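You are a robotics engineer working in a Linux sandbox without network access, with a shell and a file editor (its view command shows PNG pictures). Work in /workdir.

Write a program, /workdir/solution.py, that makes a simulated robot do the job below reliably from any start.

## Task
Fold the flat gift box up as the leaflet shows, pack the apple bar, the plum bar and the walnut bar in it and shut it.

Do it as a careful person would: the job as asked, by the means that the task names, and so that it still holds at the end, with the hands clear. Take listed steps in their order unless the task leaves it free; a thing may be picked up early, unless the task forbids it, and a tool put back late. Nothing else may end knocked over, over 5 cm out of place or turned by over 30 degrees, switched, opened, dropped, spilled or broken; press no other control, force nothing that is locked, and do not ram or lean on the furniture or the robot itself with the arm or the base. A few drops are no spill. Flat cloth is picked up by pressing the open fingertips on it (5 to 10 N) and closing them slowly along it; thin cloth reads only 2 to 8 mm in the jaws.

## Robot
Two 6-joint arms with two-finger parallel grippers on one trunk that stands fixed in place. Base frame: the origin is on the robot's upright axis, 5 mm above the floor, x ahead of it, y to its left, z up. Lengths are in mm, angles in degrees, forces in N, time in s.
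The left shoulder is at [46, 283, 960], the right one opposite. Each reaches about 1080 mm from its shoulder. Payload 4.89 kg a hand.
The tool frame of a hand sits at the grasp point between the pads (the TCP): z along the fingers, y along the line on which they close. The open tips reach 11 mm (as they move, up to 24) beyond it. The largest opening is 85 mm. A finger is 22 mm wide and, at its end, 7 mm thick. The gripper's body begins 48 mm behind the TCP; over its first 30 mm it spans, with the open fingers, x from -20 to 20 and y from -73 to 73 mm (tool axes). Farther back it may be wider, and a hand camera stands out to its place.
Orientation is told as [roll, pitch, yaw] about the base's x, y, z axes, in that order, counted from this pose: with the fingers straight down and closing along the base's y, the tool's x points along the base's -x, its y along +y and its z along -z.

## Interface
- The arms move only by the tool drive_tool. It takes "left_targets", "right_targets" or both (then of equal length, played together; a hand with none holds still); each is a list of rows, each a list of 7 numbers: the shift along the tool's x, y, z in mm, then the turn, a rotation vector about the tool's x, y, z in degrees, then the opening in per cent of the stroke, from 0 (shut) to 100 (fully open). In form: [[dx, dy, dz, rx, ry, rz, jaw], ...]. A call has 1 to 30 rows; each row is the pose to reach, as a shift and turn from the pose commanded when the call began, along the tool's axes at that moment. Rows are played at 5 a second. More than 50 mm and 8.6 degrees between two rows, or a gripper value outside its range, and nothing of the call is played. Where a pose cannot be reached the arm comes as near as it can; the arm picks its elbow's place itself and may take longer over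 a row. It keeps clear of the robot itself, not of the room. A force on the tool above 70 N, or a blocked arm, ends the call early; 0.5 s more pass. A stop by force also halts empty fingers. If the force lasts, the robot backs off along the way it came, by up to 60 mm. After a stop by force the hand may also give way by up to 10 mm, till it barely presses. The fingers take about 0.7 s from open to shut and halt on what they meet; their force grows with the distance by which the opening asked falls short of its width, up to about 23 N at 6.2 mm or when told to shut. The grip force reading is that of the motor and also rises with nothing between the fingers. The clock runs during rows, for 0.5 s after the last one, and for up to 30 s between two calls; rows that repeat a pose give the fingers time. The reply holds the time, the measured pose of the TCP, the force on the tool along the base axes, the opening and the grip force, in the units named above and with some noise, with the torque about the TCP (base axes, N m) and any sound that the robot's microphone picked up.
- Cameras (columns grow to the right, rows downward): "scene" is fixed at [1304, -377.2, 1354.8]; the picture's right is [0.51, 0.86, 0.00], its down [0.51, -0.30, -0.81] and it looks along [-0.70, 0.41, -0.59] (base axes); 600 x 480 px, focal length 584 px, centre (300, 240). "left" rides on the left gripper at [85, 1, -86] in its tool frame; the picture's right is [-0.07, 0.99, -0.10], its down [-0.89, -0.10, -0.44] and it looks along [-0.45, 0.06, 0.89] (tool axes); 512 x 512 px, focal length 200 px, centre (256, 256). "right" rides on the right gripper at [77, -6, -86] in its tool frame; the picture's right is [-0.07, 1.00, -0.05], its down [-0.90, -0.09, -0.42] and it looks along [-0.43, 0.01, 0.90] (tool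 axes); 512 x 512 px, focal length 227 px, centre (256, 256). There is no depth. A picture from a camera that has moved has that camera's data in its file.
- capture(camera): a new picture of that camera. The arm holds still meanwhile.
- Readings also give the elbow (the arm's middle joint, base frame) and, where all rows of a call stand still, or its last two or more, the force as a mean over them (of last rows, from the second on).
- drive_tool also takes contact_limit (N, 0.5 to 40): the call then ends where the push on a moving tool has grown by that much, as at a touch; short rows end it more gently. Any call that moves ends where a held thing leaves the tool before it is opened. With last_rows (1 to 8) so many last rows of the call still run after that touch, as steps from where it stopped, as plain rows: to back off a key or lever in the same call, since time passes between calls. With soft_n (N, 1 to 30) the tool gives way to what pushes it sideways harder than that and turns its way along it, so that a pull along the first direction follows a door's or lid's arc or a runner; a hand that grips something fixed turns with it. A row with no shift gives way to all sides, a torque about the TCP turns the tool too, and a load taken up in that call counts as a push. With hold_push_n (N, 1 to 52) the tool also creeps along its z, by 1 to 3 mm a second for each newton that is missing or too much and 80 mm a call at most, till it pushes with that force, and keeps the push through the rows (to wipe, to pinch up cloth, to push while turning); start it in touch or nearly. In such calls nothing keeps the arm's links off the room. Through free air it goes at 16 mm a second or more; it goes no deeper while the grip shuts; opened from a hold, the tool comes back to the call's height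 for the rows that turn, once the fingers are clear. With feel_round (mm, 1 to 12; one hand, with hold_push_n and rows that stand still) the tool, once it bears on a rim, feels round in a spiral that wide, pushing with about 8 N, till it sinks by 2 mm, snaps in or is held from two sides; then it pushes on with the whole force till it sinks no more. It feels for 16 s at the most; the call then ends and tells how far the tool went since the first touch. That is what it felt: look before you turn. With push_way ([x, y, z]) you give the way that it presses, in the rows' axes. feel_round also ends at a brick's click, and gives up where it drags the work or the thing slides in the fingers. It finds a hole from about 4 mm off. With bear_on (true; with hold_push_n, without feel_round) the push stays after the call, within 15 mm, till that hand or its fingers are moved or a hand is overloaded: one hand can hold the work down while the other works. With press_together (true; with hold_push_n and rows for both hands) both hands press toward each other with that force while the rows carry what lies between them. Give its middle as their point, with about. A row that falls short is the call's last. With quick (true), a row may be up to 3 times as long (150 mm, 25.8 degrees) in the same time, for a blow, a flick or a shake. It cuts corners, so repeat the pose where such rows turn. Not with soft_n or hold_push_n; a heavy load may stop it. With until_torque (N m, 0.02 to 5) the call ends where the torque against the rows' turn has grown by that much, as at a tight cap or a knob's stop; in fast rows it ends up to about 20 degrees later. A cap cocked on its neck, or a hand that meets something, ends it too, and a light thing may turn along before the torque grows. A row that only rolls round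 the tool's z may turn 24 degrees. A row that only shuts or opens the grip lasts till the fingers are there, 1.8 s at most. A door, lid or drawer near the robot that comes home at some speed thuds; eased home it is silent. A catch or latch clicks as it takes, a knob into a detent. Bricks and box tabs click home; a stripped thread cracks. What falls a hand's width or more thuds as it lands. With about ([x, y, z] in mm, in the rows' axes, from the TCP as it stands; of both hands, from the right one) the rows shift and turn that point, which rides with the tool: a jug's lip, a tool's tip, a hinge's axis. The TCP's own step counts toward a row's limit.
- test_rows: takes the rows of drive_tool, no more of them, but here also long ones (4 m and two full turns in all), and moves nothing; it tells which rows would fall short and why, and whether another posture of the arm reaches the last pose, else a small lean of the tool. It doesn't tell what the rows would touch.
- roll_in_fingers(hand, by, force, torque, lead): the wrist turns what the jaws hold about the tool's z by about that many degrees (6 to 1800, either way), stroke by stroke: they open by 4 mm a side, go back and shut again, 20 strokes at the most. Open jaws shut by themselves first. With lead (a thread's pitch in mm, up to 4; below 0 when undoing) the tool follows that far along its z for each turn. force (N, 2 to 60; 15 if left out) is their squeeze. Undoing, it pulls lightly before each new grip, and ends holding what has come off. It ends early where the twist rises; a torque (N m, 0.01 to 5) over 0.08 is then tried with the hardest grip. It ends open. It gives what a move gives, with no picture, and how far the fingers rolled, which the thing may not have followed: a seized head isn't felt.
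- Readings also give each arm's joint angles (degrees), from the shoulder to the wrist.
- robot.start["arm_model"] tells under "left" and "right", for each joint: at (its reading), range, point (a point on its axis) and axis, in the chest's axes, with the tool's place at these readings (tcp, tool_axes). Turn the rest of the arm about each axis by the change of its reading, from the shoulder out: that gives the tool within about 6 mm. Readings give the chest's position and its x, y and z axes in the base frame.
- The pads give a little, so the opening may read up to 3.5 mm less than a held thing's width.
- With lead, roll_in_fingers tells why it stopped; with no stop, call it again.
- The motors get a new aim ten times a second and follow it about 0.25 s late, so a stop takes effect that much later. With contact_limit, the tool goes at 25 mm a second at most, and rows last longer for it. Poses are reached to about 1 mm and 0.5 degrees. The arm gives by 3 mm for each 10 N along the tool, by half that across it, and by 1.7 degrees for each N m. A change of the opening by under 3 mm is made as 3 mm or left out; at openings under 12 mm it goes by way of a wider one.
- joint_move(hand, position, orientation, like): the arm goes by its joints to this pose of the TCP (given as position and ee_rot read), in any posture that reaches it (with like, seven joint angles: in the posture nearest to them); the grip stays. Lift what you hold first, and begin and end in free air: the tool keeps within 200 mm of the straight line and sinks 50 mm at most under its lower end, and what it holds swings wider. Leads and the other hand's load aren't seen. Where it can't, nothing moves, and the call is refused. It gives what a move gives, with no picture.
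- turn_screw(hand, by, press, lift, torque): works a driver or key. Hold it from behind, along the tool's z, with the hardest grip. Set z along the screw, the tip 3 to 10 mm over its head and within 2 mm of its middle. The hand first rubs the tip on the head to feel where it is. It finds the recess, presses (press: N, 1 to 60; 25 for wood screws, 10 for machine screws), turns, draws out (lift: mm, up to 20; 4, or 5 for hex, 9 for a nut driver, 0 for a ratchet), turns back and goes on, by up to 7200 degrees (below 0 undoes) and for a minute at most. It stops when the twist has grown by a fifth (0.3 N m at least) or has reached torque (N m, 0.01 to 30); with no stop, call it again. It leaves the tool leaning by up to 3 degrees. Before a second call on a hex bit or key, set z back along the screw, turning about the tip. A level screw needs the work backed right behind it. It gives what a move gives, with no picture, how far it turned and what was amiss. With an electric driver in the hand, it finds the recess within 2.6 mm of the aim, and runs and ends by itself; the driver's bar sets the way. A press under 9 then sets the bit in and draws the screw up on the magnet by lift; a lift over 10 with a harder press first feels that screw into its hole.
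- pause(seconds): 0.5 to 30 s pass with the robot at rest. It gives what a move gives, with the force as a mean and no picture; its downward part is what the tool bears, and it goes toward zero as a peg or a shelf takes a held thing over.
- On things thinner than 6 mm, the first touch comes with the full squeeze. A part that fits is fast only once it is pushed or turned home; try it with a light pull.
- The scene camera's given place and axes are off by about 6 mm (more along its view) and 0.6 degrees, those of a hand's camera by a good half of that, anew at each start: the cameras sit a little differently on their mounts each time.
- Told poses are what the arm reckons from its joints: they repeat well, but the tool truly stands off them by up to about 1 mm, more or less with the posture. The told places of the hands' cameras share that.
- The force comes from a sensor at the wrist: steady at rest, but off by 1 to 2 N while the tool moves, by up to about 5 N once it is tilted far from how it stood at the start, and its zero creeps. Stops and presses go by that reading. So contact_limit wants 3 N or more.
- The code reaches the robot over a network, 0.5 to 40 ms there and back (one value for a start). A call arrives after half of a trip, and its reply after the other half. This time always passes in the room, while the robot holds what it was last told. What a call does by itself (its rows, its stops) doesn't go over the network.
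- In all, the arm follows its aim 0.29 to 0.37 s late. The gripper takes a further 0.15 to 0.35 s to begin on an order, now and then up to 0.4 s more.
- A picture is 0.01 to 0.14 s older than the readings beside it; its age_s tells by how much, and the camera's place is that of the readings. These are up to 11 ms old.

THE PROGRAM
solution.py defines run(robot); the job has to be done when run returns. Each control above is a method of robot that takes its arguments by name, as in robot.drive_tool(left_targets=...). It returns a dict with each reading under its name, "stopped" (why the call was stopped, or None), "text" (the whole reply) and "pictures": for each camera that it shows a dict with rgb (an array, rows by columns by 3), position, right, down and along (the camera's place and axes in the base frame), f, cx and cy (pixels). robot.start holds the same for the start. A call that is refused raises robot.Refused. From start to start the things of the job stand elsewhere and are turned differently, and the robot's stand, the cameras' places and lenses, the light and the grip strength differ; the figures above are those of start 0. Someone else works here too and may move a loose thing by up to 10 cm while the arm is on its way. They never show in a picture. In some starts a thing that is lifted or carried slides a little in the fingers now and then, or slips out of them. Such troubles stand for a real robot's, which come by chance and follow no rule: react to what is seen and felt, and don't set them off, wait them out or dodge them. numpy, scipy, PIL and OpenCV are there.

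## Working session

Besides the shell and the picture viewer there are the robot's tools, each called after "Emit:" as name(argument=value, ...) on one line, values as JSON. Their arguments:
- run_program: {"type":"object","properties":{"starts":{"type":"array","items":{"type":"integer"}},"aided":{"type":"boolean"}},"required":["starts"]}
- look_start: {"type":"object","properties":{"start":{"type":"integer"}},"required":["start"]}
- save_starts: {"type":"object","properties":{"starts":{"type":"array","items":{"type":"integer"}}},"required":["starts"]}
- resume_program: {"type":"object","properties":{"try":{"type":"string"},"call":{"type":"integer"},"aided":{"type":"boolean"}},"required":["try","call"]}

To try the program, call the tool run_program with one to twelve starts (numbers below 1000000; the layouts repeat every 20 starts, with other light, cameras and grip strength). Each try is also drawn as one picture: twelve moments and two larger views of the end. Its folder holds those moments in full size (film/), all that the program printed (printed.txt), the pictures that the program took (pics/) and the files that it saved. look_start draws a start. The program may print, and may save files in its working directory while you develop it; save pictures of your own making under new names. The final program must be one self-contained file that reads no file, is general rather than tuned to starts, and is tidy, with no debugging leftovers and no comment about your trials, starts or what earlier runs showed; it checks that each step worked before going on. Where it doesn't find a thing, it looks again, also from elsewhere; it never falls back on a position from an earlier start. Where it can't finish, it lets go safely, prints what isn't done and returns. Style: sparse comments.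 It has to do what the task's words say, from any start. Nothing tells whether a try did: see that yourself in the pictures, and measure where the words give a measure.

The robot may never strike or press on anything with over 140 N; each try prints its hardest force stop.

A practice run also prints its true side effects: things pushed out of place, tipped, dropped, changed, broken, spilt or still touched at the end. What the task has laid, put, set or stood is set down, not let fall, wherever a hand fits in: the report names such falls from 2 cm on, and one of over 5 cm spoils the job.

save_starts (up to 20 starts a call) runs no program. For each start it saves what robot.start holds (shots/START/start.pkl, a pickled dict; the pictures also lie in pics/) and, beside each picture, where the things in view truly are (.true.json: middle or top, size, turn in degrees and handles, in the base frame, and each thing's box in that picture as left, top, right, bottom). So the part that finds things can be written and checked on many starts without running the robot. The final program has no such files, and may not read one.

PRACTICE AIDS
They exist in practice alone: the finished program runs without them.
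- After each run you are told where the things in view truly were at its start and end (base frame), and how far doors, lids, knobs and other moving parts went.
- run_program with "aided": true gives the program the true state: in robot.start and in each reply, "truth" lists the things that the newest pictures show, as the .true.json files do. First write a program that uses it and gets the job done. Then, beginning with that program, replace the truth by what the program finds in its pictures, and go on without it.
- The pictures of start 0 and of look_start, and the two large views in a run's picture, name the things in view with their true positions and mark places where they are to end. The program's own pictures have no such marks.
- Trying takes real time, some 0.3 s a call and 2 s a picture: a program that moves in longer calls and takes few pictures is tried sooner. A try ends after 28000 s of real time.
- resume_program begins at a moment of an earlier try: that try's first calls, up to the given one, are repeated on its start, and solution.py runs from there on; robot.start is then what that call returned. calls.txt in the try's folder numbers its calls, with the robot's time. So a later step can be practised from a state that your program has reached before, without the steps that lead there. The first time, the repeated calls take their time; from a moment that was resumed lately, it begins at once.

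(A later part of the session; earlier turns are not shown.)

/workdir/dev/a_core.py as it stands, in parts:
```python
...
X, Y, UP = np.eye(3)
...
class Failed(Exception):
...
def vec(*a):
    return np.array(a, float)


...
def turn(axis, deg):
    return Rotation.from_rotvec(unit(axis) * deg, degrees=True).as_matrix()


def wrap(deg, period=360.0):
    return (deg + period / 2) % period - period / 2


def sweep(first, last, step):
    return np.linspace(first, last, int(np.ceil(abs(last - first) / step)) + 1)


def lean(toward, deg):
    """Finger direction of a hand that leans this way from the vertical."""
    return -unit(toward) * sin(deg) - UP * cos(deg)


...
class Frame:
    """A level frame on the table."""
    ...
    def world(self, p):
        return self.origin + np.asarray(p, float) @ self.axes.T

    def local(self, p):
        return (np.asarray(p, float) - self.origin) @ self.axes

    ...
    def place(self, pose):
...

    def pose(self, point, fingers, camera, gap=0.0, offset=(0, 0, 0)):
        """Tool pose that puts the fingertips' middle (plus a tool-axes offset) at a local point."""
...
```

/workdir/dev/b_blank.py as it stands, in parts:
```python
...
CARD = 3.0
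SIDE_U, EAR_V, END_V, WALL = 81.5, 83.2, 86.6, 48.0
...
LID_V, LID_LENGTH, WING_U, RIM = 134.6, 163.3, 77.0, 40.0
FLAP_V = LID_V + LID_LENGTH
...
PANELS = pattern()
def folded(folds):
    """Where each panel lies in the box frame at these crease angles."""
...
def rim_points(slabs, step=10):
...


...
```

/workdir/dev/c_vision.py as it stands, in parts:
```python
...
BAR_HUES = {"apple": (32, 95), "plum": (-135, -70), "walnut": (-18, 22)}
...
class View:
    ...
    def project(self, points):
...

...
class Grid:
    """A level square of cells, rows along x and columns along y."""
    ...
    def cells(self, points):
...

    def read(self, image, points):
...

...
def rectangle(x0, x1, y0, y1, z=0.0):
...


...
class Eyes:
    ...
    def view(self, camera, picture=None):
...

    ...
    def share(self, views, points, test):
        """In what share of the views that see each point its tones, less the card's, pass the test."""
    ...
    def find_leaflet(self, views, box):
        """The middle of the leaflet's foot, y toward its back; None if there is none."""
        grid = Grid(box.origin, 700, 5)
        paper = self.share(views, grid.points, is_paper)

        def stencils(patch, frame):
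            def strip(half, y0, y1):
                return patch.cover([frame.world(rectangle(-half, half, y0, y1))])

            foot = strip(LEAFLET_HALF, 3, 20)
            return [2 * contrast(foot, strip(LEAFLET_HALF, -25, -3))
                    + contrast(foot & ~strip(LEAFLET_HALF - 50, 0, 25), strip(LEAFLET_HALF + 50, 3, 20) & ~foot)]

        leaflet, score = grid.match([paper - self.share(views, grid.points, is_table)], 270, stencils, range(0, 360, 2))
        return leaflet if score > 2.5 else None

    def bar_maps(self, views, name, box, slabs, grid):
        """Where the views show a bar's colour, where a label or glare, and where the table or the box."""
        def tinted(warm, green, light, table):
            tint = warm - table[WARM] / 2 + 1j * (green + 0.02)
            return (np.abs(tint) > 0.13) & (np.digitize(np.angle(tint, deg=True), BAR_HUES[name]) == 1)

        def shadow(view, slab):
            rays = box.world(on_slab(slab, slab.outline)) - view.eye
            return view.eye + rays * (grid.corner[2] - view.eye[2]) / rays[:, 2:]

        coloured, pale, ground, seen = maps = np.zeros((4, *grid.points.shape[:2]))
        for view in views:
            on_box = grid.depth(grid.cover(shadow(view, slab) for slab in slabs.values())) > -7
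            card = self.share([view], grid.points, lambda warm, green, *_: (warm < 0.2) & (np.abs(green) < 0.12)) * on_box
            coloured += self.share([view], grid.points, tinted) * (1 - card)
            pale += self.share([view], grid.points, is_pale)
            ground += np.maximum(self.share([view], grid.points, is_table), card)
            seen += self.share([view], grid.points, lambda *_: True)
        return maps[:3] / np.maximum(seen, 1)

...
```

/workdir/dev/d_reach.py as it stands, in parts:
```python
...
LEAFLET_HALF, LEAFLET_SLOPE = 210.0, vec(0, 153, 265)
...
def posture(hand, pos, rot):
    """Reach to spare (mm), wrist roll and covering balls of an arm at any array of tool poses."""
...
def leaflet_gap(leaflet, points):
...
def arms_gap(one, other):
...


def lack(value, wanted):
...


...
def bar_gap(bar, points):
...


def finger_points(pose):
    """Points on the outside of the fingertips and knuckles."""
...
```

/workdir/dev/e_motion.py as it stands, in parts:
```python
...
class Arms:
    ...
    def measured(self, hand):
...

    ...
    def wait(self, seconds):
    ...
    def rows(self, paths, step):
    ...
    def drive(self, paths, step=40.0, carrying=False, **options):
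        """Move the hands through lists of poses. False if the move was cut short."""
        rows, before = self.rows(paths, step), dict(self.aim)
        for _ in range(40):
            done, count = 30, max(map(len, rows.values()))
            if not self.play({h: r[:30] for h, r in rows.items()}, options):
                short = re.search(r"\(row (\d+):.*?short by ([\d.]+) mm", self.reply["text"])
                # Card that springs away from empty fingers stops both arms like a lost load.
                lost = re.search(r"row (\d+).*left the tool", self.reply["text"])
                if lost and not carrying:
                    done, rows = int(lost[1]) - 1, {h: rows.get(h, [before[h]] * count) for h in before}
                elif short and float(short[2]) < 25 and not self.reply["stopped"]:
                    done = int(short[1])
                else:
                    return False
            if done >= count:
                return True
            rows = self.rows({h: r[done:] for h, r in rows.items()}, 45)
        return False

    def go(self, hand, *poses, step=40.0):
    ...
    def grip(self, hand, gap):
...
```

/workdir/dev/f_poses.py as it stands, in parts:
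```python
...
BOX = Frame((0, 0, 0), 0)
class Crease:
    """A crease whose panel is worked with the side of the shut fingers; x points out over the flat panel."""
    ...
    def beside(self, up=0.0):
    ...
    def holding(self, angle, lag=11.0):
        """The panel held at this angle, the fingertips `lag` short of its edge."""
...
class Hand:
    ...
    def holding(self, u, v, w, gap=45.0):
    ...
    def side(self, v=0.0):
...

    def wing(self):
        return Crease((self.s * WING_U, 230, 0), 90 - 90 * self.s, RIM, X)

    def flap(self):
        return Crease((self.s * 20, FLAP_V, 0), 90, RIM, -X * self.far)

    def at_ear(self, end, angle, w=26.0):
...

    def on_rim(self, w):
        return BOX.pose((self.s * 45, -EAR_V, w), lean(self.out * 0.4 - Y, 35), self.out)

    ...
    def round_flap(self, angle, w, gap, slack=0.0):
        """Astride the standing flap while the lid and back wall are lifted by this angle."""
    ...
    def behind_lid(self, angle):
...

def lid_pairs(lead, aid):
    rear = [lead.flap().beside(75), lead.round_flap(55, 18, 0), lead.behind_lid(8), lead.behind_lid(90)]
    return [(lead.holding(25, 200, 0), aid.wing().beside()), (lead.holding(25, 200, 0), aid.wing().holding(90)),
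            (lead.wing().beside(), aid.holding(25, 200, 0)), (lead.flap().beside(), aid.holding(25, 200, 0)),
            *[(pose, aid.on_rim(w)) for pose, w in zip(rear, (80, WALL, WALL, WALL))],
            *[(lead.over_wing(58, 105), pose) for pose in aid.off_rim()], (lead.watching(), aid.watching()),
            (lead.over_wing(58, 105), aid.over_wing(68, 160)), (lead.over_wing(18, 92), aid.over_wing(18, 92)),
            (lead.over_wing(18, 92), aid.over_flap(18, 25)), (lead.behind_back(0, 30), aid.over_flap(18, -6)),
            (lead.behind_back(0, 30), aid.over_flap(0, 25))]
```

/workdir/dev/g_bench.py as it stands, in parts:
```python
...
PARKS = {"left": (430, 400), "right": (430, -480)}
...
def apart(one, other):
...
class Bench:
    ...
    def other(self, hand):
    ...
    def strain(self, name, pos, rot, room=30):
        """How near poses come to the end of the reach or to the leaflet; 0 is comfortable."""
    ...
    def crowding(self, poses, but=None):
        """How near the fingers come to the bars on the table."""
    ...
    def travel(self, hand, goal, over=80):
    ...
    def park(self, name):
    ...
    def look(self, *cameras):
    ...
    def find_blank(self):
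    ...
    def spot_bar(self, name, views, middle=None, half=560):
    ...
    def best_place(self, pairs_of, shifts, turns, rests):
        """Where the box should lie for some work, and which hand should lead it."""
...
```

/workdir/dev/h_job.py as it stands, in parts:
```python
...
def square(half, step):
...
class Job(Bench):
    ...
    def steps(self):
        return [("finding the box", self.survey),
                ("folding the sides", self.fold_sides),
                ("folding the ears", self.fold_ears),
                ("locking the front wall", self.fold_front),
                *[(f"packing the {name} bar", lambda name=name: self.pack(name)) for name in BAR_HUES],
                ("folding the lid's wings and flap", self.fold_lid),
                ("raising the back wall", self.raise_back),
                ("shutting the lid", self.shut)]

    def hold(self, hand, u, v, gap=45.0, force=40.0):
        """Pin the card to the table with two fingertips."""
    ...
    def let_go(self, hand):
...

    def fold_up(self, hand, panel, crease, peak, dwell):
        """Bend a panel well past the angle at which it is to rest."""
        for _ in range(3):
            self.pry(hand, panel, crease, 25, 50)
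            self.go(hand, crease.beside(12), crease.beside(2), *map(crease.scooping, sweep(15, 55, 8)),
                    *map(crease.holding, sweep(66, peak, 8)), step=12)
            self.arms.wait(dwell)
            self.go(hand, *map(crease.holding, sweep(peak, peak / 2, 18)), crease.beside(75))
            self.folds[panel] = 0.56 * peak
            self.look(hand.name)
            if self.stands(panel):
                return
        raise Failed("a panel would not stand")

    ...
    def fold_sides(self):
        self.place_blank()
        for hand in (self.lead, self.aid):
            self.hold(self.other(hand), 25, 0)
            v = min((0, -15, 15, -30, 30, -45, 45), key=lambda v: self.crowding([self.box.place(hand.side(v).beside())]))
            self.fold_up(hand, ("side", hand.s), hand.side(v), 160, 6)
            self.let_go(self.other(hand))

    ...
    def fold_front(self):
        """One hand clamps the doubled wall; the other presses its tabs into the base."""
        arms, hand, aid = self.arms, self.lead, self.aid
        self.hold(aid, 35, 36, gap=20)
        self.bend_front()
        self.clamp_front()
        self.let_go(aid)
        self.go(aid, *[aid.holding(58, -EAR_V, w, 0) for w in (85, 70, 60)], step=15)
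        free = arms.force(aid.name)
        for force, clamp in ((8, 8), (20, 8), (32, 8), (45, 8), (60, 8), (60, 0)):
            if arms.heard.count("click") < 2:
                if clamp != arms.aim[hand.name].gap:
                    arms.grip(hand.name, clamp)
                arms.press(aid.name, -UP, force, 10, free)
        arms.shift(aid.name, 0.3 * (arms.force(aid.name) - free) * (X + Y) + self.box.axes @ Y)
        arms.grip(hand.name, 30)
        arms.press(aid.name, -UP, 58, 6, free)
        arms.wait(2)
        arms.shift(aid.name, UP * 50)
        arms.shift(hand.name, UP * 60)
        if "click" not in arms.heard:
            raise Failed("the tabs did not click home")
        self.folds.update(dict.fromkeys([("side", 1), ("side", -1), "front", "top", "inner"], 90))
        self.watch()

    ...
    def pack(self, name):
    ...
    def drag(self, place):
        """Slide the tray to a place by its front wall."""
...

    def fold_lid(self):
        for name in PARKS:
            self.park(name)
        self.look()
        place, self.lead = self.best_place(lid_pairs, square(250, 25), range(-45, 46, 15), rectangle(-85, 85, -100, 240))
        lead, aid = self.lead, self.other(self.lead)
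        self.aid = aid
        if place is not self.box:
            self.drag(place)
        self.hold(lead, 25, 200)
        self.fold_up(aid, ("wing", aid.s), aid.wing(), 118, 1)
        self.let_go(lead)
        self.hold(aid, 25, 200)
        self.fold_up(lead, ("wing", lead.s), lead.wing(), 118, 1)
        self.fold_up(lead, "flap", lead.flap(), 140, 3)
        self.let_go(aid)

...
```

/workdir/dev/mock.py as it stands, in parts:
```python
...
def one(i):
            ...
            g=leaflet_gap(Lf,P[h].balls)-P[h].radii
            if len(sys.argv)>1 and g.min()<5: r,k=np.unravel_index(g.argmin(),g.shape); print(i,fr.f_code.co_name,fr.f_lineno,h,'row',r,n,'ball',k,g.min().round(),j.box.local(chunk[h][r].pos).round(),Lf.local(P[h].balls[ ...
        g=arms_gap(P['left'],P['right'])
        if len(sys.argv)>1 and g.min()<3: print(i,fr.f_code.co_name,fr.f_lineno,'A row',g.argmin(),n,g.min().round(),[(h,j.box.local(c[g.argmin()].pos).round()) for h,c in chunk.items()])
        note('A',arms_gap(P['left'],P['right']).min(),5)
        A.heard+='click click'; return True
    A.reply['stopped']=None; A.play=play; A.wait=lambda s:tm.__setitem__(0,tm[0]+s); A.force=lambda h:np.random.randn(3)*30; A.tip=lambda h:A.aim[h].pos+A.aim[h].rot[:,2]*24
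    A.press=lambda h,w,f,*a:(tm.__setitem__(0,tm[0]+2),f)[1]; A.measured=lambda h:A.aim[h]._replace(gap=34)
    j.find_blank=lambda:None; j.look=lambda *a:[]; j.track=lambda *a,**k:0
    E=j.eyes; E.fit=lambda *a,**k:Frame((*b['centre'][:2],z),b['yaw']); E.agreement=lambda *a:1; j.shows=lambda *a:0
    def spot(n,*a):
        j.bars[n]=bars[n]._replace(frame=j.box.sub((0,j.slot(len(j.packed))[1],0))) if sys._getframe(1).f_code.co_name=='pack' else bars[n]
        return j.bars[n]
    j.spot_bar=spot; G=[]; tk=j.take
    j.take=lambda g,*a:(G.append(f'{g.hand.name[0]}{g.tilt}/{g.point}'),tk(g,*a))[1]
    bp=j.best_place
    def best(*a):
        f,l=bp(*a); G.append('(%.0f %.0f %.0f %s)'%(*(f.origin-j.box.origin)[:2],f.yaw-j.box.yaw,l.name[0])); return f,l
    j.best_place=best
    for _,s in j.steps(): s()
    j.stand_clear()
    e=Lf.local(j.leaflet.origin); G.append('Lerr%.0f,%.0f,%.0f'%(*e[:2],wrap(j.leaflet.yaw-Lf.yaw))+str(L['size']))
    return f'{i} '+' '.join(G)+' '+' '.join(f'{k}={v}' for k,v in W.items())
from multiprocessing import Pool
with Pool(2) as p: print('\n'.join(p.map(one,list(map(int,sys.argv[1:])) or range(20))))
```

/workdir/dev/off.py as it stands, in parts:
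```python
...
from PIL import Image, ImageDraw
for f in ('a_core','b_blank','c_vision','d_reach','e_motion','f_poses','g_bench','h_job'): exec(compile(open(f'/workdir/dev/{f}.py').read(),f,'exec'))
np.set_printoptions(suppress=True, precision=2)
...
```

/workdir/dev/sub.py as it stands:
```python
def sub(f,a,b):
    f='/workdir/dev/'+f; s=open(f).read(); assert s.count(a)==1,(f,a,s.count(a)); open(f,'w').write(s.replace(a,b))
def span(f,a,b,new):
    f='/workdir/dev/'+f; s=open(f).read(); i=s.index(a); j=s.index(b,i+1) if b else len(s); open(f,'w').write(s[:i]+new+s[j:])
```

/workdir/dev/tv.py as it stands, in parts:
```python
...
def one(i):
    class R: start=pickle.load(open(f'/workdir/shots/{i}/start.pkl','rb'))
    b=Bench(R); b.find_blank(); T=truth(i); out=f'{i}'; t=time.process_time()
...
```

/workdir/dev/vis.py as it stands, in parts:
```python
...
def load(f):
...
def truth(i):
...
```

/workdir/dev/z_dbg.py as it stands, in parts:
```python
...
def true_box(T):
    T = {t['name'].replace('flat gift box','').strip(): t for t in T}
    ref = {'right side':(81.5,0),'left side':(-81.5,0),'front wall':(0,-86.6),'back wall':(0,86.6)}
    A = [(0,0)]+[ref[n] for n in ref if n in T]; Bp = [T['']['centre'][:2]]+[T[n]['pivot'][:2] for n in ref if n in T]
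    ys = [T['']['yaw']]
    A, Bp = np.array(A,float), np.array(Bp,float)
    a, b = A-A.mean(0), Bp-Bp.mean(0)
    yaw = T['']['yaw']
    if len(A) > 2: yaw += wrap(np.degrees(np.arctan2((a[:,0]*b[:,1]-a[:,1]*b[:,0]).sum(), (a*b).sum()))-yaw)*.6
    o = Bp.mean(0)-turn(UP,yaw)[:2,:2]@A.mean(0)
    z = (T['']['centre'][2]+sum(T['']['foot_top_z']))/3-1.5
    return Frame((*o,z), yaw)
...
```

```bash
cd /workdir/dev; python3 - <<'X'
from sub import *
sub('f_poses.py','''    def wing(self):
        return Crease((self.s * WING_U, 230, 0), 90 - 90 * self.s, RIM, X)

    def flap(self):
        return Crease((self.s * 20, FLAP_V, 0), 90, RIM, -X * self.far)
''','''    def wing(self, v=0.0):
        return Crease((self.s * WING_U, 230 + v, 0), 90 - 90 * self.s, RIM, X)

    def flap(self, u=0.0):
        return Crease((self.s * (15 + u), FLAP_V, 0), 90, RIM, -X * self.far)
''')
sub('f_poses.py','''    def on_rim(self, w):''','''    def round_side(self, angle, w, gap):
        """Astride the side wall while the tray is tipped up by this angle about the back wall's crease."""
        hinge, spin = vec(0, END_V, CARD / 2), turn(X, -angle)
        return BOX.pose(hinge + spin @ (vec(self.s * SIDE_U, -5, w) - hinge), spin @ lean(-Y, 44 + 6 * self.far),
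                        -Y * self.far, gap)

    def on_rim(self, w):''')
span('f_poses.py','def lid_pairs','            *[(pose, aid.on_rim','''def lid_pairs(lead, aid):
    pinned = [lead.round_side(0, 28, 0), lead.round_side(90, 28, 0), lead.wing().beside(), lead.flap().beside()]
    rear = [lead.flap().beside(75), lead.round_flap(55, 18, 0), lead.behind_lid(8), lead.behind_lid(90)]
    return [(lead.holding(25, 200, 0), aid.wing().beside()), (lead.holding(25, 200, 0), aid.wing().holding(90)),
            *[(pose, aid.holding(25, 200, 0)) for pose in pinned],
''')
sub('h_job.py','''                *[(f"packing the {name} bar", lambda name=name: self.pack(name)) for name in BAR_HUES],
                ("folding the lid's wings and flap", self.fold_lid),
                ("raising the back wall", self.raise_back),
''','''                ("folding the back wall", self.fold_back),
                ("folding the lid's wings and flap", self.fold_lid),
                *[(f"packing the {name} bar", lambda name=name: self.pack(name)) for name in BAR_HUES],
                ("raising the lid", self.raise_lid),
''')
sub('h_job.py','''            v = min((0, -15, 15, -30, 30, -45, 45), key=lambda v: self.crowding([self.box.place(hand.side(v).beside())]))
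            self.fold_up(hand, ("side", hand.s), hand.side(v), 160, 6)
''','''            self.fold_up(hand, ("side", hand.s), self.free_spot(hand.side, 45), 160, 6)
''')
sub('h_job.py','''    def fold_up(self''','''    def free_spot(self, crease_at, most):
        """The spot along a crease where no bar is in the fingers' way."""
        return min(map(crease_at, sorted(sweep(-most, most, 15), key=abs)),
                   key=lambda crease: self.crowding([self.box.place(crease.beside())]))

    def fold_up(self''')
span('h_job.py','    def fold_lid(self):','        arms, hand, aid = self.arms, self.lead, self.aid\n        self.travel(aid, aid.on_rim(80))','''    def place_tray(self):
        for name in PARKS:
            self.park(name)
        self.look()
        for name in BAR_HUES:
            self.spot_bar(name, self.views)
        place, self.lead = self.best_place(lid_pairs, square(250, 25), range(-45, 46, 15), rectangle(-85, 85, -100, 240))
        self.aid = self.other(self.lead)
        if place is not self.box:
            self.drag(place)

    def fold_back(self):
        """Fold the back wall square to the base by tipping the tray up while the lid is pinned."""
        self.place_tray()
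        arms, hand = self.arms, self.lead
        for _ in range(3):
            self.hold(self.aid, 25, 200)
            self.travel(hand, hand.round_side(0, 80, 30))
            self.go(hand, *[hand.round_side(0, w, 30) for w in (60, 40, 28)])
            arms.grip(hand.name, 0)
            self.go(hand, *[hand.round_side(a, 28, 0) for a in sweep(0, 90, 5)])
            arms.wait(2)
            held = arms.measured(hand.name).gap > CARD / 2
            self.go(hand, *[hand.round_side(a, 28, 0) for a in sweep(90, 0, 5)])
            arms.wait(3)
            arms.grip(hand.name, 30)
            self.go(hand, hand.round_side(0, 85, 30))
            if held:
                return
            self.let_go(self.aid)
        raise Failed("the tray slid out of the fingers")

    def fold_lid(self):
        lead, aid = self.lead, self.aid
        self.fold_up(lead, ("wing", lead.s), self.free_spot(lead.wing, 30), 145, 3)
        self.fold_up(lead, "flap", self.free_spot(lead.flap, 30), 140, 3)
        self.let_go(aid)
        self.hold(lead, 25, 200)
        self.fold_up(aid, ("wing", aid.s), self.free_spot(aid.wing, 30), 145, 3)
        self.let_go(lead)

    def raise_lid(self):
        """Lift the lid off the table by its flap, then push it upright from behind."""
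''')
sub('e_motion.py','''        rows, before = self.rows(paths, step), dict(self.aim)
''','''        rows, before, shortfalls = self.rows(paths, step), dict(self.aim), 0
''')
sub('e_motion.py','''                elif short and float(short[2]) < 25 and not self.reply["stopped"]:
                    done = int(short[1])
''','''                elif short and float(short[2]) < 25 and shortfalls < 8 and not self.reply["stopped"]:
                    done, shortfalls = int(short[1]), shortfalls + 1
''')
s=open('mock.py').read()
s=s.replace("j.find_blank=lambda:None;","j.find_blank=lambda:None; j.map_table=lambda:None;")
s=s.replace("f,l=bp(*a); G.append('(%.0f %.0f %.0f %s)'%(*(f.origin-j.box.origin)[:2],f.yaw-j.box.yaw,l.name[0])); return f,l",
"""f,l=bp(*a); G.append('(%.0f %.0f %.0f %s)'%(*(f.origin-j.box.origin)[:2],f.yaw-j.box.yaw,l.name[0]))
        if a[0] is lid_pairs:
            S=folded(j.folds); rim=rim_points(S,5); tray=rim[rim[:,2]>20]
            sw=np.vstack([Frame(j.box.origin+t*(f.origin-j.box.origin),j.box.yaw+t*(f.yaw-j.box.yaw)).world(rim) for t in np.linspace(0,1,9)])
            G.append('tray%.0f swept%.0f wing%.0f'%(min(bar_gap(b,f.world(tray)*(1,1,0)+UP*z).min() for b in bars.values()),min(bar_gap(b,sw).min() for b in bars.values()),
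              min(max(min(bar_gap(b,finger_points(f.place(h.wing(v).beside()))).min() for b in bars.values()) for v in (-30,-15,0,15,30)) for h in j.hands)))
        return f,l""")
s=s.replace("e=Lf.local(j.leaflet.origin); G.append('Lerr%.0f,%.0f,%.0f'%(*e[:2],wrap(j.leaflet.yaw-Lf.yaw))+str(L['size']))","pass")
open('mock.py','w').write(s)
X
rm -rf __pycache__; time OMP_NUM_THREADS=1 python3 mock.py; nproc
```

```text
0 (0 0 0 l) (-75 -25 15 l) tray75 swept47 wing32 r0/0 l0/0 r0/0 fold_up:A=4
1 (0 0 0 l) (-175 0 0 l) tray87 swept27 wing29 r0/0 l-12/0 r0/0 fold_up:A=4
2 (-40 -20 0 r) (0 0 0 r) (-25 25 0 l) tray64 swept62 wing76 r0/0 r0/0 r0/0 fold_back:lR=8 pry:lR=8 fold_up:A=4 approach:rR=5 attempt:rR=6 fold_up:rR=8 raise_lid:A=-2 tuck_wings:lL=16
3 (0 0 0 l) (-25 0 15 r) tray90 swept73 wing92 l0/0 r0/0 l0/0 fold_up:A=4
4 (-40 0 0 l) (0 0 0 l) (-150 50 -15 r) tray42 swept28 wing45 r0/0 r-24/-12 r0/0 fold_up:A=4
5 (160 -20 0 r) (0 0 0 r) (-175 75 -30 r) tray75 swept21 wing43 r0/0 r0/0 r0/0 bend_ears:lL=11 fold_up:A=4 park:lR=3 tuck_wings:lL=11
6 (-20 20 0 r) (0 0 0 r) (-25 25 15 l) tray111 swept88 wing134 r-12/0 r0/0 l0/0 fold_up:A=4
7 (0 0 0 r) (-50 -25 15 r) tray131 swept82 wing56 r0/0 l0/0 r0/0 fold_up:A=4
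8 (200 0 0 l) (0 0 0 l) (-100 50 0 r) tray39 swept23 wing16 r0/0 r0/0 r0/0 bend_ears:lL=7 hold:lL=11 fold_up:A=4 let_go:lL=16 park:lR=-8 tuck_wings:lL=-3 tuck_flap:lL=12
9 (0 0 0 l) (-125 0 0 r) tray56 swept12 wing63 r0/0 r0/0 r12/12 fold_up:A=4
10 (0 0 0 r) (-150 -25 -15 l) tray124 swept10 wing11 r-12/0 r0/0 r0/0 fold_up:A=4
11 (0 0 0 l) (-50 75 0 r) tray103 swept59 wing66 r0/0 r0/0 r-12/0 survey:lL=18 fold_up:A=4 approach:lL=10 attempt:lL=13 fold_up:lR=-1 fold_up:lL=-16 park:lR=-4 tuck_wings:lL=11
12 (-60 0 0 l) (0 0 0 l) (-50 25 15 r) tray70 swept9 wing50 r0/0 r0/0 r0/0 fold_up:A=4 park:lR=6 tuck_wings:lL=15
13 (40 80 0 l) (0 0 0 l) (-75 125 -30 r) tray-1 swept-16 wing123 l0/0 l0/0 l0/0 approach:lL=11 attempt:lL=11 fold_up:lL=13 bend_ears:lL=-12 bend_front:lL=-22 clamp_front:lL=-54 drag:lL=-25 fold_back:A=-15 pry:A=-9 fold_up:A=4 carry:lL=-5 release:lL=15 take:lL=-17 raise_lid:lL=-30 tuck_wings:lL=-21 tuck_flap:lL=-16 shut:lL=-7
14 (0 0 0 l) (-100 50 0 r) tray51 swept51 wing56 r0/0 r0/0 r0/0 fold_up:A=4
15 (160 -40 0 l) (0 0 0 l) (0 0 0 l) tray145 swept-16 wing47 r0/0 r0/0 r0/0 fold_up:A=4
16 (0 0 0 l) (-150 -25 0 r) tray113 swept76 wing59 r0/0 r0/0 r12/0 fold_up:A=4
17 (0 0 0 l) (-75 0 0 r) tray94 swept94 wing106 r0/0 r12/0 r0/0 fold_up:A=4
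18 (0 0 0 l) (-50 0 0 r) tray68 swept55 wing43 r0/0 r0/0 r0/0 survey:lL=4 fold_up:A=4
19 (0 0 0 r) (-125 -50 15 l) tray113 swept74 wing95 r0/0 r0/0 l-24/12 fold_up:A=4
2
real	1m22.069s
user	2m27.233s
sys	0m1.791s
```

```bash
cd /workdir/dev; cat tv.py off.py vis.py; cat > lf.py <<'X'
import sys, pickle; sys.path.insert(0,'/workdir/dev')
from vis import truth
for f in ('a_core','b_blank','c_vision','d_reach','e_motion','f_poses','g_bench','h_job'): exec(compile(open(f'/workdir/dev/{f}.py').read(),f,'exec'))
cv2.setNumThreads(1)
def one(i):
    T=truth(i); b=T['flat gift box']; z=b['foot_top_z'][0]; L=T['leaflet']; Lf=Frame((*L['centre'][:2],z),L['yaw']).sub((0,-96,0))
    class R: start=pickle.load(open(f'/workdir/shots/{i}/start.pkl','rb')); Refused=KeyError
    j=Job(R); j.look_around=lambda:[j.views]; sc=[]
    m=Grid.match
    def match(s,*a): r=m(s,*a); sc.append(r[1]); return r
    Grid.match=match
    try: j.find_blank()
    except Failed as e: return f'{i} {e}'
    finally: Grid.match=m
    if not j.leaflet: return f'{i} none {sc[-1]:.1f}'
    e=Lf.local(j.leaflet.origin)
    return '%d (%.0f,%.0f,%.0f) %.1f a%.0f'%(i,*e[:2],wrap(j.leaflet.yaw-Lf.yaw),sc[-1],cv2.contourArea(np.float32(j.table_corners)[:,:2].copy())/1e4)
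from multiprocessing import Pool
with Pool(2) as p: print(' | '.join(p.map(one,list(map(int,sys.argv[1:])) or range(40))))
X
OMP_NUM_THREADS=1 python3 lf.py
```

```text
import sys, pickle, time; sys.path.insert(0,'/workdir/dev')
from vis import truth
for f in ('a_core','b_blank','c_vision','d_reach','e_motion','f_poses','g_bench'): exec(open(f'/workdir/dev/{f}.py').read())
cv2.setNumThreads(1)
m=Grid.match; S=[]
def match(*a): r=m(*a); S.append(r[1]); return r
Grid.match=match
def one(i):
    class R: start=pickle.load(open(f'/workdir/shots/{i}/start.pkl','rb'))
    b=Bench(R); b.find_blank(); T=truth(i); out=f'{i}'; t=time.process_time()
    for n in BAR_HUES:
        bar=b.spot_bar(n,b.views); t_=T[n+' bar']
        out+=' '+n[0]+('None' if bar is None else '%.0f/%.0f'%(np.linalg.norm(bar.frame.origin[:2]-t_['centre'][:2]),wrap(bar.frame.yaw-t_['yaw'],180)))+':%.1f'%S[-1]
    return out+(' %.1fs'%(time.process_time()-t) if i==0 else '')
from multiprocessing import Pool
with Pool(2) as p: print(' | '.join(p.map(one,range(40))))
"""offline helpers: load state and pictures of a run"""
import sys, json, glob, os
from PIL import Image, ImageDraw
for f in ('a_core','b_blank','c_vision','d_reach','e_motion','f_poses','g_bench','h_job'): exec(compile(open(f'/workdir/dev/{f}.py').read(),f,'exec'))
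np.set_printoptions(suppress=True, precision=2)
def state(run,k):
    l=[x for x in open(f'/workdir/runs/{run}/states.txt') if x.startswith(f'({k},')][0]
    d=eval(l)[2]; E=Eyes(None); A=lambda d:{k:np.array(v) for k,v in d.items()}
    E.errors,E.card,E.table=A(d['errors']),A(d['card']),A(d['table'])
    return d,E,Frame(*d['box'])
def view(E,f):
    p=json.load(open(f.replace('.png','.json'))); p['rgb']=np.array(Image.open(f).convert('RGB'))
    v=E.view(f.split('_')[-1][:-4],p); v.rgb=p['rgb']; return v
def pics(run,*ns): return [glob.glob(f'/workdir/runs/{run}/pics/{n:03d}_*.png')[0] for n in ns]
def draw(views,box,slabs,out='/tmp/m.png'):
    M=Image.new('RGB',(560*len(views),512))
    for k,v in enumerate(views):
        im=Image.fromarray(v.rgb); d=ImageDraw.Draw(im)
        for x,y in v.project(box.world(rim_points(slabs,6))): d.point((x,y),fill=(255,255,255))
        m=outline_marks(v,box,slabs,4); ms=np.nan_to_num(misses(v,box,m),nan=99)
        for (x,y),e in zip(v.project(box.world(m[0])),ms): d.ellipse((x-2,y-2,x+2,y+2),fill=(0,255,0) if abs(e)<2 else (255,0,0))
        M.paste(im,(560*k,0))
    if os.path.exists(out): os.remove(out)
    M.save(out)
import numpy as np, cv2, json
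from PIL import Image
def load(f):
    d = json.load(open(f.replace('.png','.json')))
    d = {k: (np.array(v) if isinstance(v, list) else v) for k, v in d.items()}
    d['rgb'] = np.array(Image.open(f).convert('RGB')); return d
def proj(pic, P):
    q = np.asarray(P, float) - pic['position']
    z = q @ pic['along']
    return np.stack([pic['cx'] + pic['f']*(q @ pic['right'])/z, pic['cy'] + pic['f']*(q @ pic['down'])/z], -1), z
def ortho(pic, o, ex, ey, us, vs):
    U, Vv = np.meshgrid(us, vs)
    P = o + U[..., None]*ex + Vv[..., None]*ey
    uv, z = proj(pic, P)
    uv[z < 10] = -100
    return cv2.remap(pic['rgb'], (uv[..., 0]-.5).astype('f4'), (uv[..., 1]-.5).astype('f4'), cv2.INTER_CUBIC)
def truth(i):
    T={}
    for c in ['scene','left','right']:
        for t in json.load(open(f'/workdir/shots/{i}/pics/000_{c}.true.json'))['things']: T[t['name']]=t
    return T
0 (-2,1,-1) 4.3 a55 | 1 (-5,-1,0) 4.1 a62 | 2 (0,-2,0) 4.3 a49 | 3 (-4,-1,-1) 4.4 a44 | 4 (2,-1,0) 4.1 a48 | 5 (-2,2,0) 4.5 a55 | 6 (-2,-1,0) 5.0 a56 | 7 (-8,1,-1) 4.1 a53 | 8 (5,-1,0) 4.3 a41 | 9 (-2,-0,0) 4.6 a52 | 10 (-8,-1,-1) 4.6 a52 | 11 (-4,1,0) 4.3 a37 | 12 (6,2,0) 4.4 a46 | 13 (-276,-181,89) 3.8 a48 | 14 (-3,2,0) 4.4 a48 | 15 (-8,1,-1) 4.8 a43 | 16 (-10,-3,-1) 3.9 a54 | 17 (-8,-0,0) 4.2 a51 | 18 (-7,-1,0) 4.6 a46 | 19 (-5,1,0) 4.3 a55 | 20 (-11,-0,-1) 4.4 a52 | 21 (-0,-1,0) 3.7 a43 | 22 (-3,0,0) 4.5 a53 | 23 (-1,1,1) 4.5 a52 | 24 (10,-0,0) 4.2 a55 | 25 (2,4,0) 4.8 a56 | 26 (-0,-3,0) 4.7 a55 | 27 (7,1,-1) 4.6 a60 | 28 (-6,-3,0) 3.8 a38 | 29 (-2,-2,0) 4.1 a52 | 30 (-7,4,-1) 4.4 a46 | 31 (0,-4,0) 4.8 a52 | 32 (-0,3,0) 4.3 a46 | 33 (-2,2,-1) 4.1 a49 | 34 (-0,-5,-2) 4.5 a50 | 35 (-0,-2,-1) 5.1 a48 | 36 (3,-4,-1) 4.4 a52 | 37 (-4,7,2) 4.4 a57 | 38 (3,-0,0) 4.4 a52 | 39 (-9,3,0) 4.2 a57
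```

```bash
cd /workdir/dev; cat > /tmp/l13.py <<'X'
import sys, pickle; sys.path.insert(0,'/workdir/dev')
from off import *
from vis import truth
rows=[]
for i in map(int,sys.argv[1:]):
    T=truth(i); b=T['flat gift box']; z=b['foot_top_z'][0]; L=T['leaflet']; Lf=Frame((*L['centre'][:2],z),L['yaw']).sub((0,-96,0))
    class R: start=pickle.load(open(f'/workdir/shots/{i}/start.pkl','rb')); Refused=KeyError
    j=Job(R); j.look_around=lambda:[j.views]; j.find_blank(); E=j.eyes
    print(E.card,E.table)
    g=Grid(j.box.origin,700,5); ims=[]
    for v in j.views:
        uv=np.float32(v.project(g.points)); ims.append(cv2.remap(R.start['pictures'][v.camera]['rgb'],uv,None,cv2.INTER_LINEAR))
    p,t=E.share(j.views,g.points,is_paper),E.share(j.views,g.points,is_table)
    m=np.uint8(np.dstack([p,0*p,t])*255).copy()
    for F,c in ((Lf,(0,255,0)),(j.leaflet,(255,255,0))):
        a=g.cells(F.world([(-210,0,0),(210,0,0),(0,0,0),(0,40,0)]))[:,::-1]; cv2.polylines(m,[a.copy()],False,c)
    rows.append(np.hstack(ims+[m]))
if os.path.exists('/tmp/m.png'): os.remove('/tmp/m.png')
Image.fromarray(np.vstack(rows)).resize((1405,351*len(rows))).save('/tmp/m.png')
X
python3 /tmp/l13.py 13 21; rm -rf __pycache__
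```

```text
{'scene': array([0.25, 0.1 , 5.06], dtype=float32), 'right': array([0.33, 0.01, 5.09], dtype=float32), 'left': array([0.27, 0.06, 5.13], dtype=float32)} {'scene': array([-0.46, -0.02, -0.15], dtype=float32), 'right': array([-0.46, -0.01, -0.11], dtype=float32), 'left': array([-0.4 ,  0.  , -0.13], dtype=float32)}
{'scene': array([ 0.21, -0.05,  5.07], dtype=float32), 'right': array([0.34, 0.04, 4.99], dtype=float32), 'left': array([0.24, 0.01, 5.12], dtype=float32)} {'scene': array([-0.35, -0.03,  0.03], dtype=float32), 'right': array([-0.4 , -0.04,  0.01], dtype=float32), 'left': array([-0.35, -0.03,  0.03], dtype=float32)}
```

View /tmp/m.png

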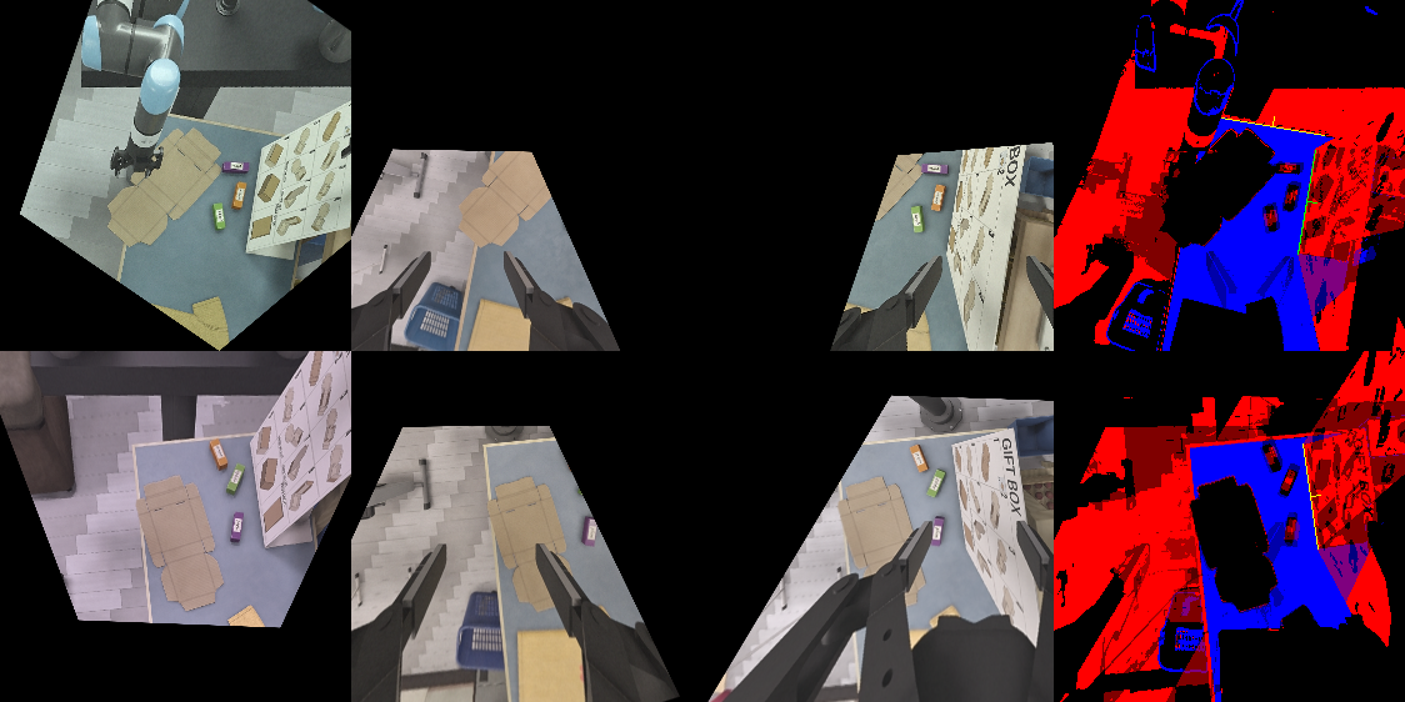

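```bash
cd /workdir/dev; python3 - <<'X'
from sub import *
sub('c_vision.py','''        paper = self.share(views, grid.points, is_paper)
''','''        paper = self.share(views, grid.points, is_paper) - self.share(views, grid.points, is_table)
''')
span('c_vision.py','        leaflet, score = grid.match([paper','    def bar_maps','''        def likeness(found):
            frame, score = found
            face = frame.world(np.mgrid[-200:201:8, 0.03:1:0.03].reshape(2, -1).T @ [X, LEAFLET_SLOPE])
            facing = [view for view in views if frame.local(view.eye) @ np.cross(X, LEAFLET_SLOPE) > 0]
            blank, printed = (self.share(facing, face, test).mean() for test in (is_paper, is_card))
            DBG.append((frame, score, blank, printed))
            return score + 2 * min(blank / 0.4, printed / 0.1, 1)

        best = max((grid.match([paper], 270, stencils, range(yaw, yaw + 20, 2)) for yaw in range(0, 360, 20)), key=likeness)
        return best[0] if likeness(best) > 4.5 else None

''')
s=open('lf.py').read()
s=s.replace("def one(i):","DBG=[]\ndef one(i):\n    DBG.clear()").replace("    return '%d (%.0f,%.0f,%.0f) %.1f a%.0f'%(i,*e[:2],wrap(j.leaflet.yaw-Lf.yaw),sc[-1],cv2.contourArea(np.float32(j.table_corners)[:,:2].copy())/1e4)",
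"""    k=lambda d:d[1]+2*min(d[2]/.4,d[3]/.1,1)
    if not DBG: return '%d (%.0f,%.0f,%.0f)'%(i,*e[:2],wrap(j.leaflet.yaw-Lf.yaw))
    f=max((d for d in DBG if apart(d[0],Lf)>100),key=k)
    return '%d e%.0f T%.1f/%.2f/%.2f F%.1f/%.2f/%.2f'%(i,apart(j.leaflet,Lf),*DBG[-1][1:],*f[1:])""")
open('lf.py','w').write(s)
X
OMP_NUM_THREADS=1 python3 lf.py | sed 's/0\./\./g'; rm -rf __pycache__
```

```text
0 e5 T4.3/.66/.28 F3.1/.35/.10 | 1 e7 T4.1/.81/.26 F3.5/.15/.05 | 2 e2 T4.3/.86/.24 F3.9/.31/.10 | 3 e6 T4.4/.65/.25 F2.3/.55/.12 | 4 e4 T4.1/.82/.25 F2.7/.27/.10 | 5 e3 T4.5/.78/.24 F4.1/.20/.10 | 6 e2 T5.0/.65/.25 F2.7/.57/.18 | 7 e10 T4.1/.75/.48 F2.9/.66/.50 | 8 e6 T4.3/.74/.27 F2.3/.34/.13 | 9 e3 T4.6/.79/.21 F3.0/.34/.13 | 10 e11 T4.6/.75/.13 F2.9/.26/.06 | 11 e4 T4.3/.70/.24 F2.9/.62/.14 | 12 e7 T4.4/.72/.24 F2.1/.65/.21 | 13 e12 T3.8/.78/.26 F3.3/.40/.07 | 14 e6 T4.4/.82/.24 F3.4/.48/.06 | 15 e10 T4.8/.73/.23 F3.7/.60/.07 | 16 e14 T3.9/.75/.13 F1.9/.52/.22 | 17 e10 T4.2/.67/.28 F3.4/.13/.04 | 18 e7 T4.6/.71/.22 F2.2/.64/.19 | 19 e5 T4.3/.79/.29 F2.6/.68/.17 | 20 e13 T4.4/.75/.24 F2.6/.44/.10 | 21 e3 T3.7/.78/.27 F3.7/.48/.07 | 22 e3 T4.5/.81/.23 F3.2/.34/.09 | 23 e4 T4.5/.64/.27 F3.1/.46/.11 | 24 e10 T4.2/.66/.23 F3.2/.28/.18 | 25 e5 T4.8/.71/.23 F3.2/.69/.12 | 26 e4 T4.7/.61/.26 F3.2/.32/.11 | 27 e10 T4.6/.80/.21 F2.8/.46/.15 | 28 e7 T3.8/.75/.27 F2.8/.53/.08 | 29 e4 T4.1/.65/.27 F3.3/.57/.10 | 30 e11 T4.4/.71/.23 F3.6/.43/.05 | 31 e7 T4.8/.72/.25 F2.3/.47/.10 | 32 e3 T4.3/.71/.21 F2.9/.33/.08 | 33 e4 T4.1/.67/.26 F2.2/.51/.10 | 34 e11 T4.5/.68/.17 F3.4/.18/.09 | 35 e4 T5.1/.66/.26 F3.3/.52/.05 | 36 e8 T4.4/.71/.19 F1.9/.56/.14 | 37 e13 T4.4/.68/.27 F4.2/.07/.04 | 38 e3 T4.4/.63/.23 F2.7/.43/.20 | 39 e10 T4.2/.78/.21 F3.5/.29/.13
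```

```bash
cd /workdir/dev; python3 - <<'X'
from sub import *
sub('c_vision.py','''            DBG.append((frame, score, blank, printed))
            return score + 2 * min(blank / 0.4, printed / 0.1, 1)
''','''            return score + 3 * min(blank / 0.6, printed / 0.15, 1)
''')
sub('c_vision.py','likeness(best) > 4.5','likeness(best) > 5.5')
sub('f_poses.py','90 - 90 * self.s, RIM, X)','90 - 90 * self.s, RIM, X, 20)')
X
rm -rf __pycache__; OMP_NUM_THREADS=1 python3 mock.py 11 8 18 13 2 5
```

```text
8 fold_up 94 left row 20 21 ball 23 -2.0 [-73. 215.  38.] [157.  78. 259.]
8 fold_up 97 left row 0 8 ball 23 -2.0 [-73. 215.  38.] [157.  78. 259.]
8 tuck_wings 393 left row 1 2 ball 23 -3.0 [-80. -33. 100.] [-100.  104.  301.]
18 survey 117 left row 0 16 ball 33 4.0 [-415.  -74.  285.] [-122.  139.  277.]
2 raise_lid 377 A row 17 21 -2.0 [('left', array([ 25., 319., 140.]))]
2 raise_lid 378 A row 8 18 3.0 [('left', array([ 25., 242., 160.]))]
11 (0 0 0 l) (-50 75 0 r) tray103 swept59 wing66 r0/0 r0/0 r-12/0 survey:lL=18 fold_up:A=4 approach:lL=10 attempt:lL=13 fold_up:lL=11 park:lR=-4 tuck_wings:lL=11
8 (200 0 0 l) (0 0 0 l) (-100 50 0 r) tray39 swept23 wing16 r0/0 r0/0 r0/0 bend_ears:lL=7 hold:lL=11 fold_up:A=4 let_go:lL=16 fold_up:lL=-2 park:lR=-8 tuck_wings:lL=-3 tuck_flap:lL=12
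18 (0 0 0 l) (-50 0 0 r) tray68 swept55 wing43 r0/0 r0/0 r0/0 survey:lL=4 fold_up:A=4
13 (0 0 0 r) (0 0 30 r) tray87 swept65 wing77 r0/0 r0/0 r0/0 fold_up:A=4
2 (-40 -20 0 r) (0 0 0 r) (-25 25 0 l) tray64 swept62 wing76 r0/0 r0/0 r0/0 fold_back:lR=8 pry:lR=8 fold_up:A=4 approach:rR=5 attempt:rR=5 fold_up:rR=1 raise_lid:A=-2 tuck_wings:lL=16
5 (160 -20 0 r) (0 0 0 r) (-125 50 -15 r) tray72 swept11 wing14 r0/0 r0/0 r0/0 bend_ears:lL=11 fold_up:A=4
```

```bash
cd /workdir/dev; python3 /tmp/l13.py 8 11 5 >/dev/null; rm -rf __pycache__; sed -n '393p;377p' h_job.py
```

```text
        self.travel(hand, moved(hand.behind_lid(9), Y * 12), 170)
        self.go_both(lambda hand: [hand.over_wing(18, u) for u in (80, 92)])
```

View /tmp/m.png

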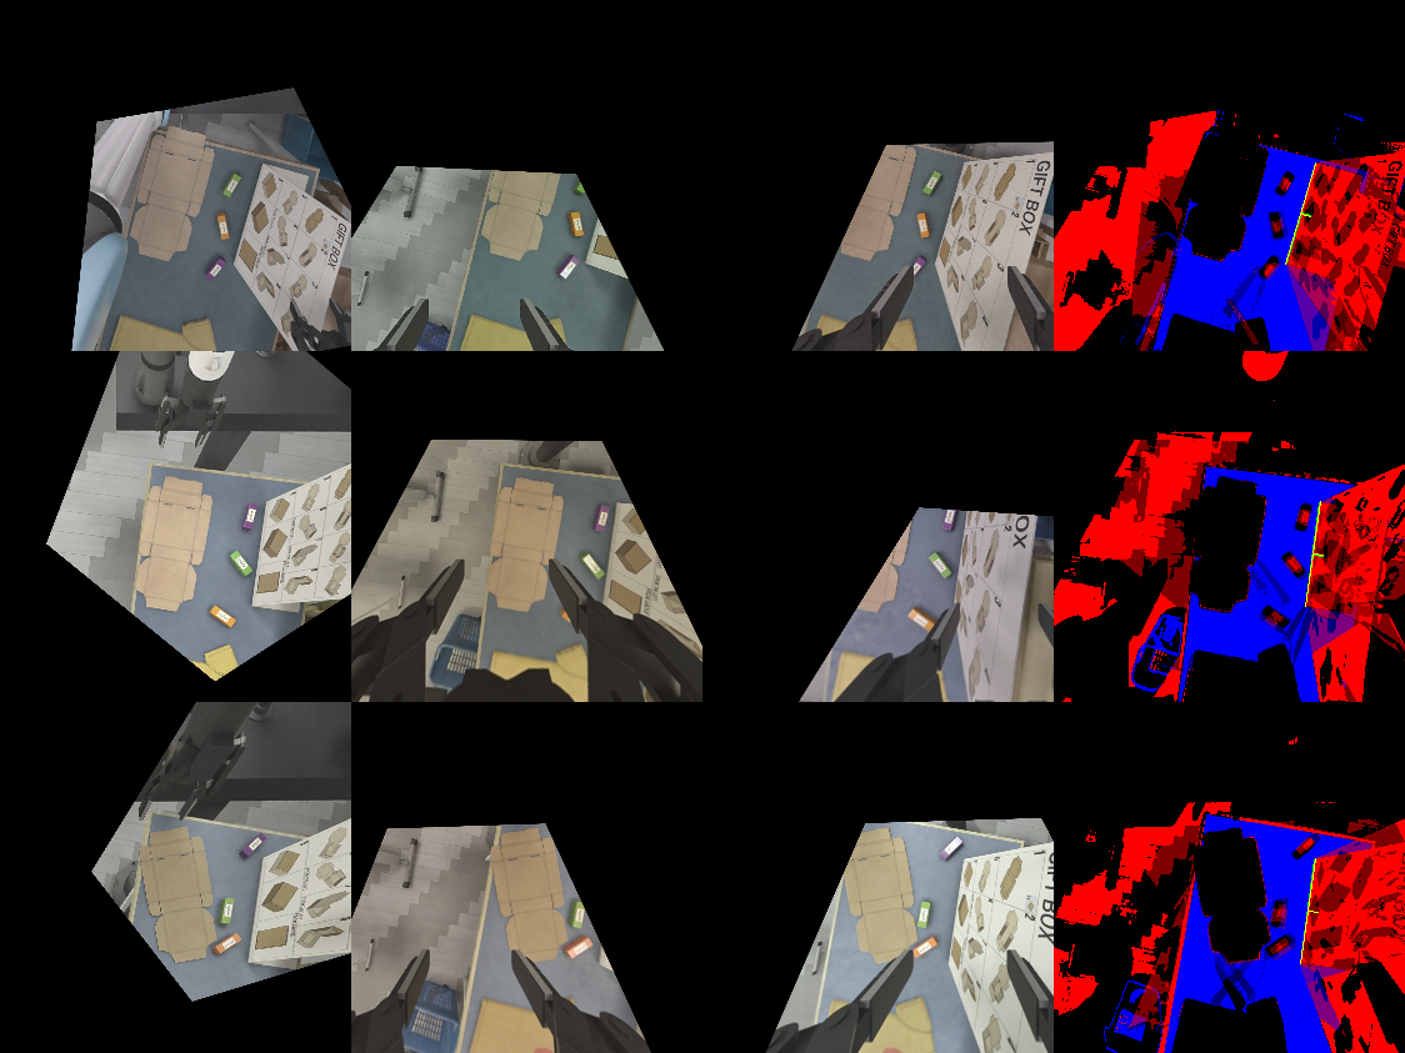

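```bash
cd /workdir/dev; cat > /tmp/p8.py <<'X'
import sys, pickle; sys.path.insert(0,'/workdir/dev')
from off import *
i=int(sys.argv[1])
class R: start=pickle.load(open(f'/workdir/shots/{i}/start.pkl','rb')); Refused=KeyError
j=Job(R); j.look_around=lambda:[j.views]; j.find_blank()
for n in BAR_HUES: j.spot_bar(n,j.views)
j.folds=dict.fromkeys([k for k in PANELS if k[0] in('side','ear') or k in('front','top','inner')],90); rim=rim_points(folded(j.folds),15)
fr=[Frame(j.box.origin+s+X*100,j.box.yaw+a) for s in square(200,20) for a in range(-60,61,10)]
fr=[f for f in fr if j.table(f.world(rectangle(-85,85,-100,240))).min()>-30]
O,Ax=np.array([f.origin for f in fr]),np.array([f.axes for f in fr]); out=[]
for lead in j.hands:
    hs=lead,j.other(lead); c=0; G=[];S=[];P=[]
    for h,(pos,rot) in zip(hs,map(stacked,zip(*lid_pairs(*hs)))):
        pos,rot=O[:,None]+pos@Ax.transpose(0,2,1),Ax[:,None]@rot; c=c+j.strain(h.name,pos,rot); p=posture(h.name,pos,rot); P.append(p)
        G.append((leaflet_gap(j.leaflet,p.balls)-p.radii).min(-1)); S.append(p.spare)
    A=arms_gap(*P); c=c+5*lack(A,15).sum(-1); G,S=np.hstack(G),np.hstack(S)
    for k in np.argsort(c)[:7]: print(lead.name,(fr[k].origin-j.box.origin)[:2],fr[k].yaw-j.box.yaw,'c%.0f L%.0f@%d R%.0f@%d A%.0f table%.0f bars%.0f'%(c[k],G[k].min(),G[k].argmin(),S[k].min(),S[k].argmin(),A[k].min(),j.table(fr[k].world(rectangle(-85,85,-100,240))).min(),min(bar_gap(b,fr[k].world(rim)).min() for b in j.bars.values())))
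X
python3 /tmp/p8.py 8; rm -rf __pycache__
```

```text
left [  0. 180.] -20.0 c85567 L-4@0 R-26@29 A-8 table-5 bars-6
left [ 20. 180.] -20.0 c90758 L-8@0 R-21@6 A-16 table15 bars-16
left [  0. 180.] -29.999999999999986 c93932 L-2@2 R-17@29 A-56 table-7 bars2
left [  0. 200.] -29.999999999999986 c97519 L-16@2 R-15@29 A-65 table-12 bars-0
left [  0. 160.] -20.0 c106613 L-5@15 R-28@29 A-4 table-7 bars-8
left [ 20. 160.] -20.0 c110790 L-4@15 R-35@6 A-10 table10 bars-4
left [-20. 180.] -29.999999999999986 c111637 L5@15 R-34@29 A-50 table-27 bars-10
right [100.  20.] 0.0 c2872 L9@20 R13@20 A16 table-19 bars41
right [80. 40.] 0.0 c3049 L6@34 R41@20 A16 table-20 bars27
right [120.   0.] 10.0 c3311 L11@21 R22@20 A8 table-30 bars14
right [100.  40.] 0.0 c5874 L2@34 R25@20 A16 table-5 bars22
right [-20. 140.] -29.999999999999986 c6307 L-0@34 R11@2 A16 table-27 bars-16
right [  0. 140.] -29.999999999999986 c6765 L1@34 R28@2 A16 table-7 bars-16
right [60. 40.] -10.0 c8017 L1@29 R24@20 A16 table-30 bars44
```

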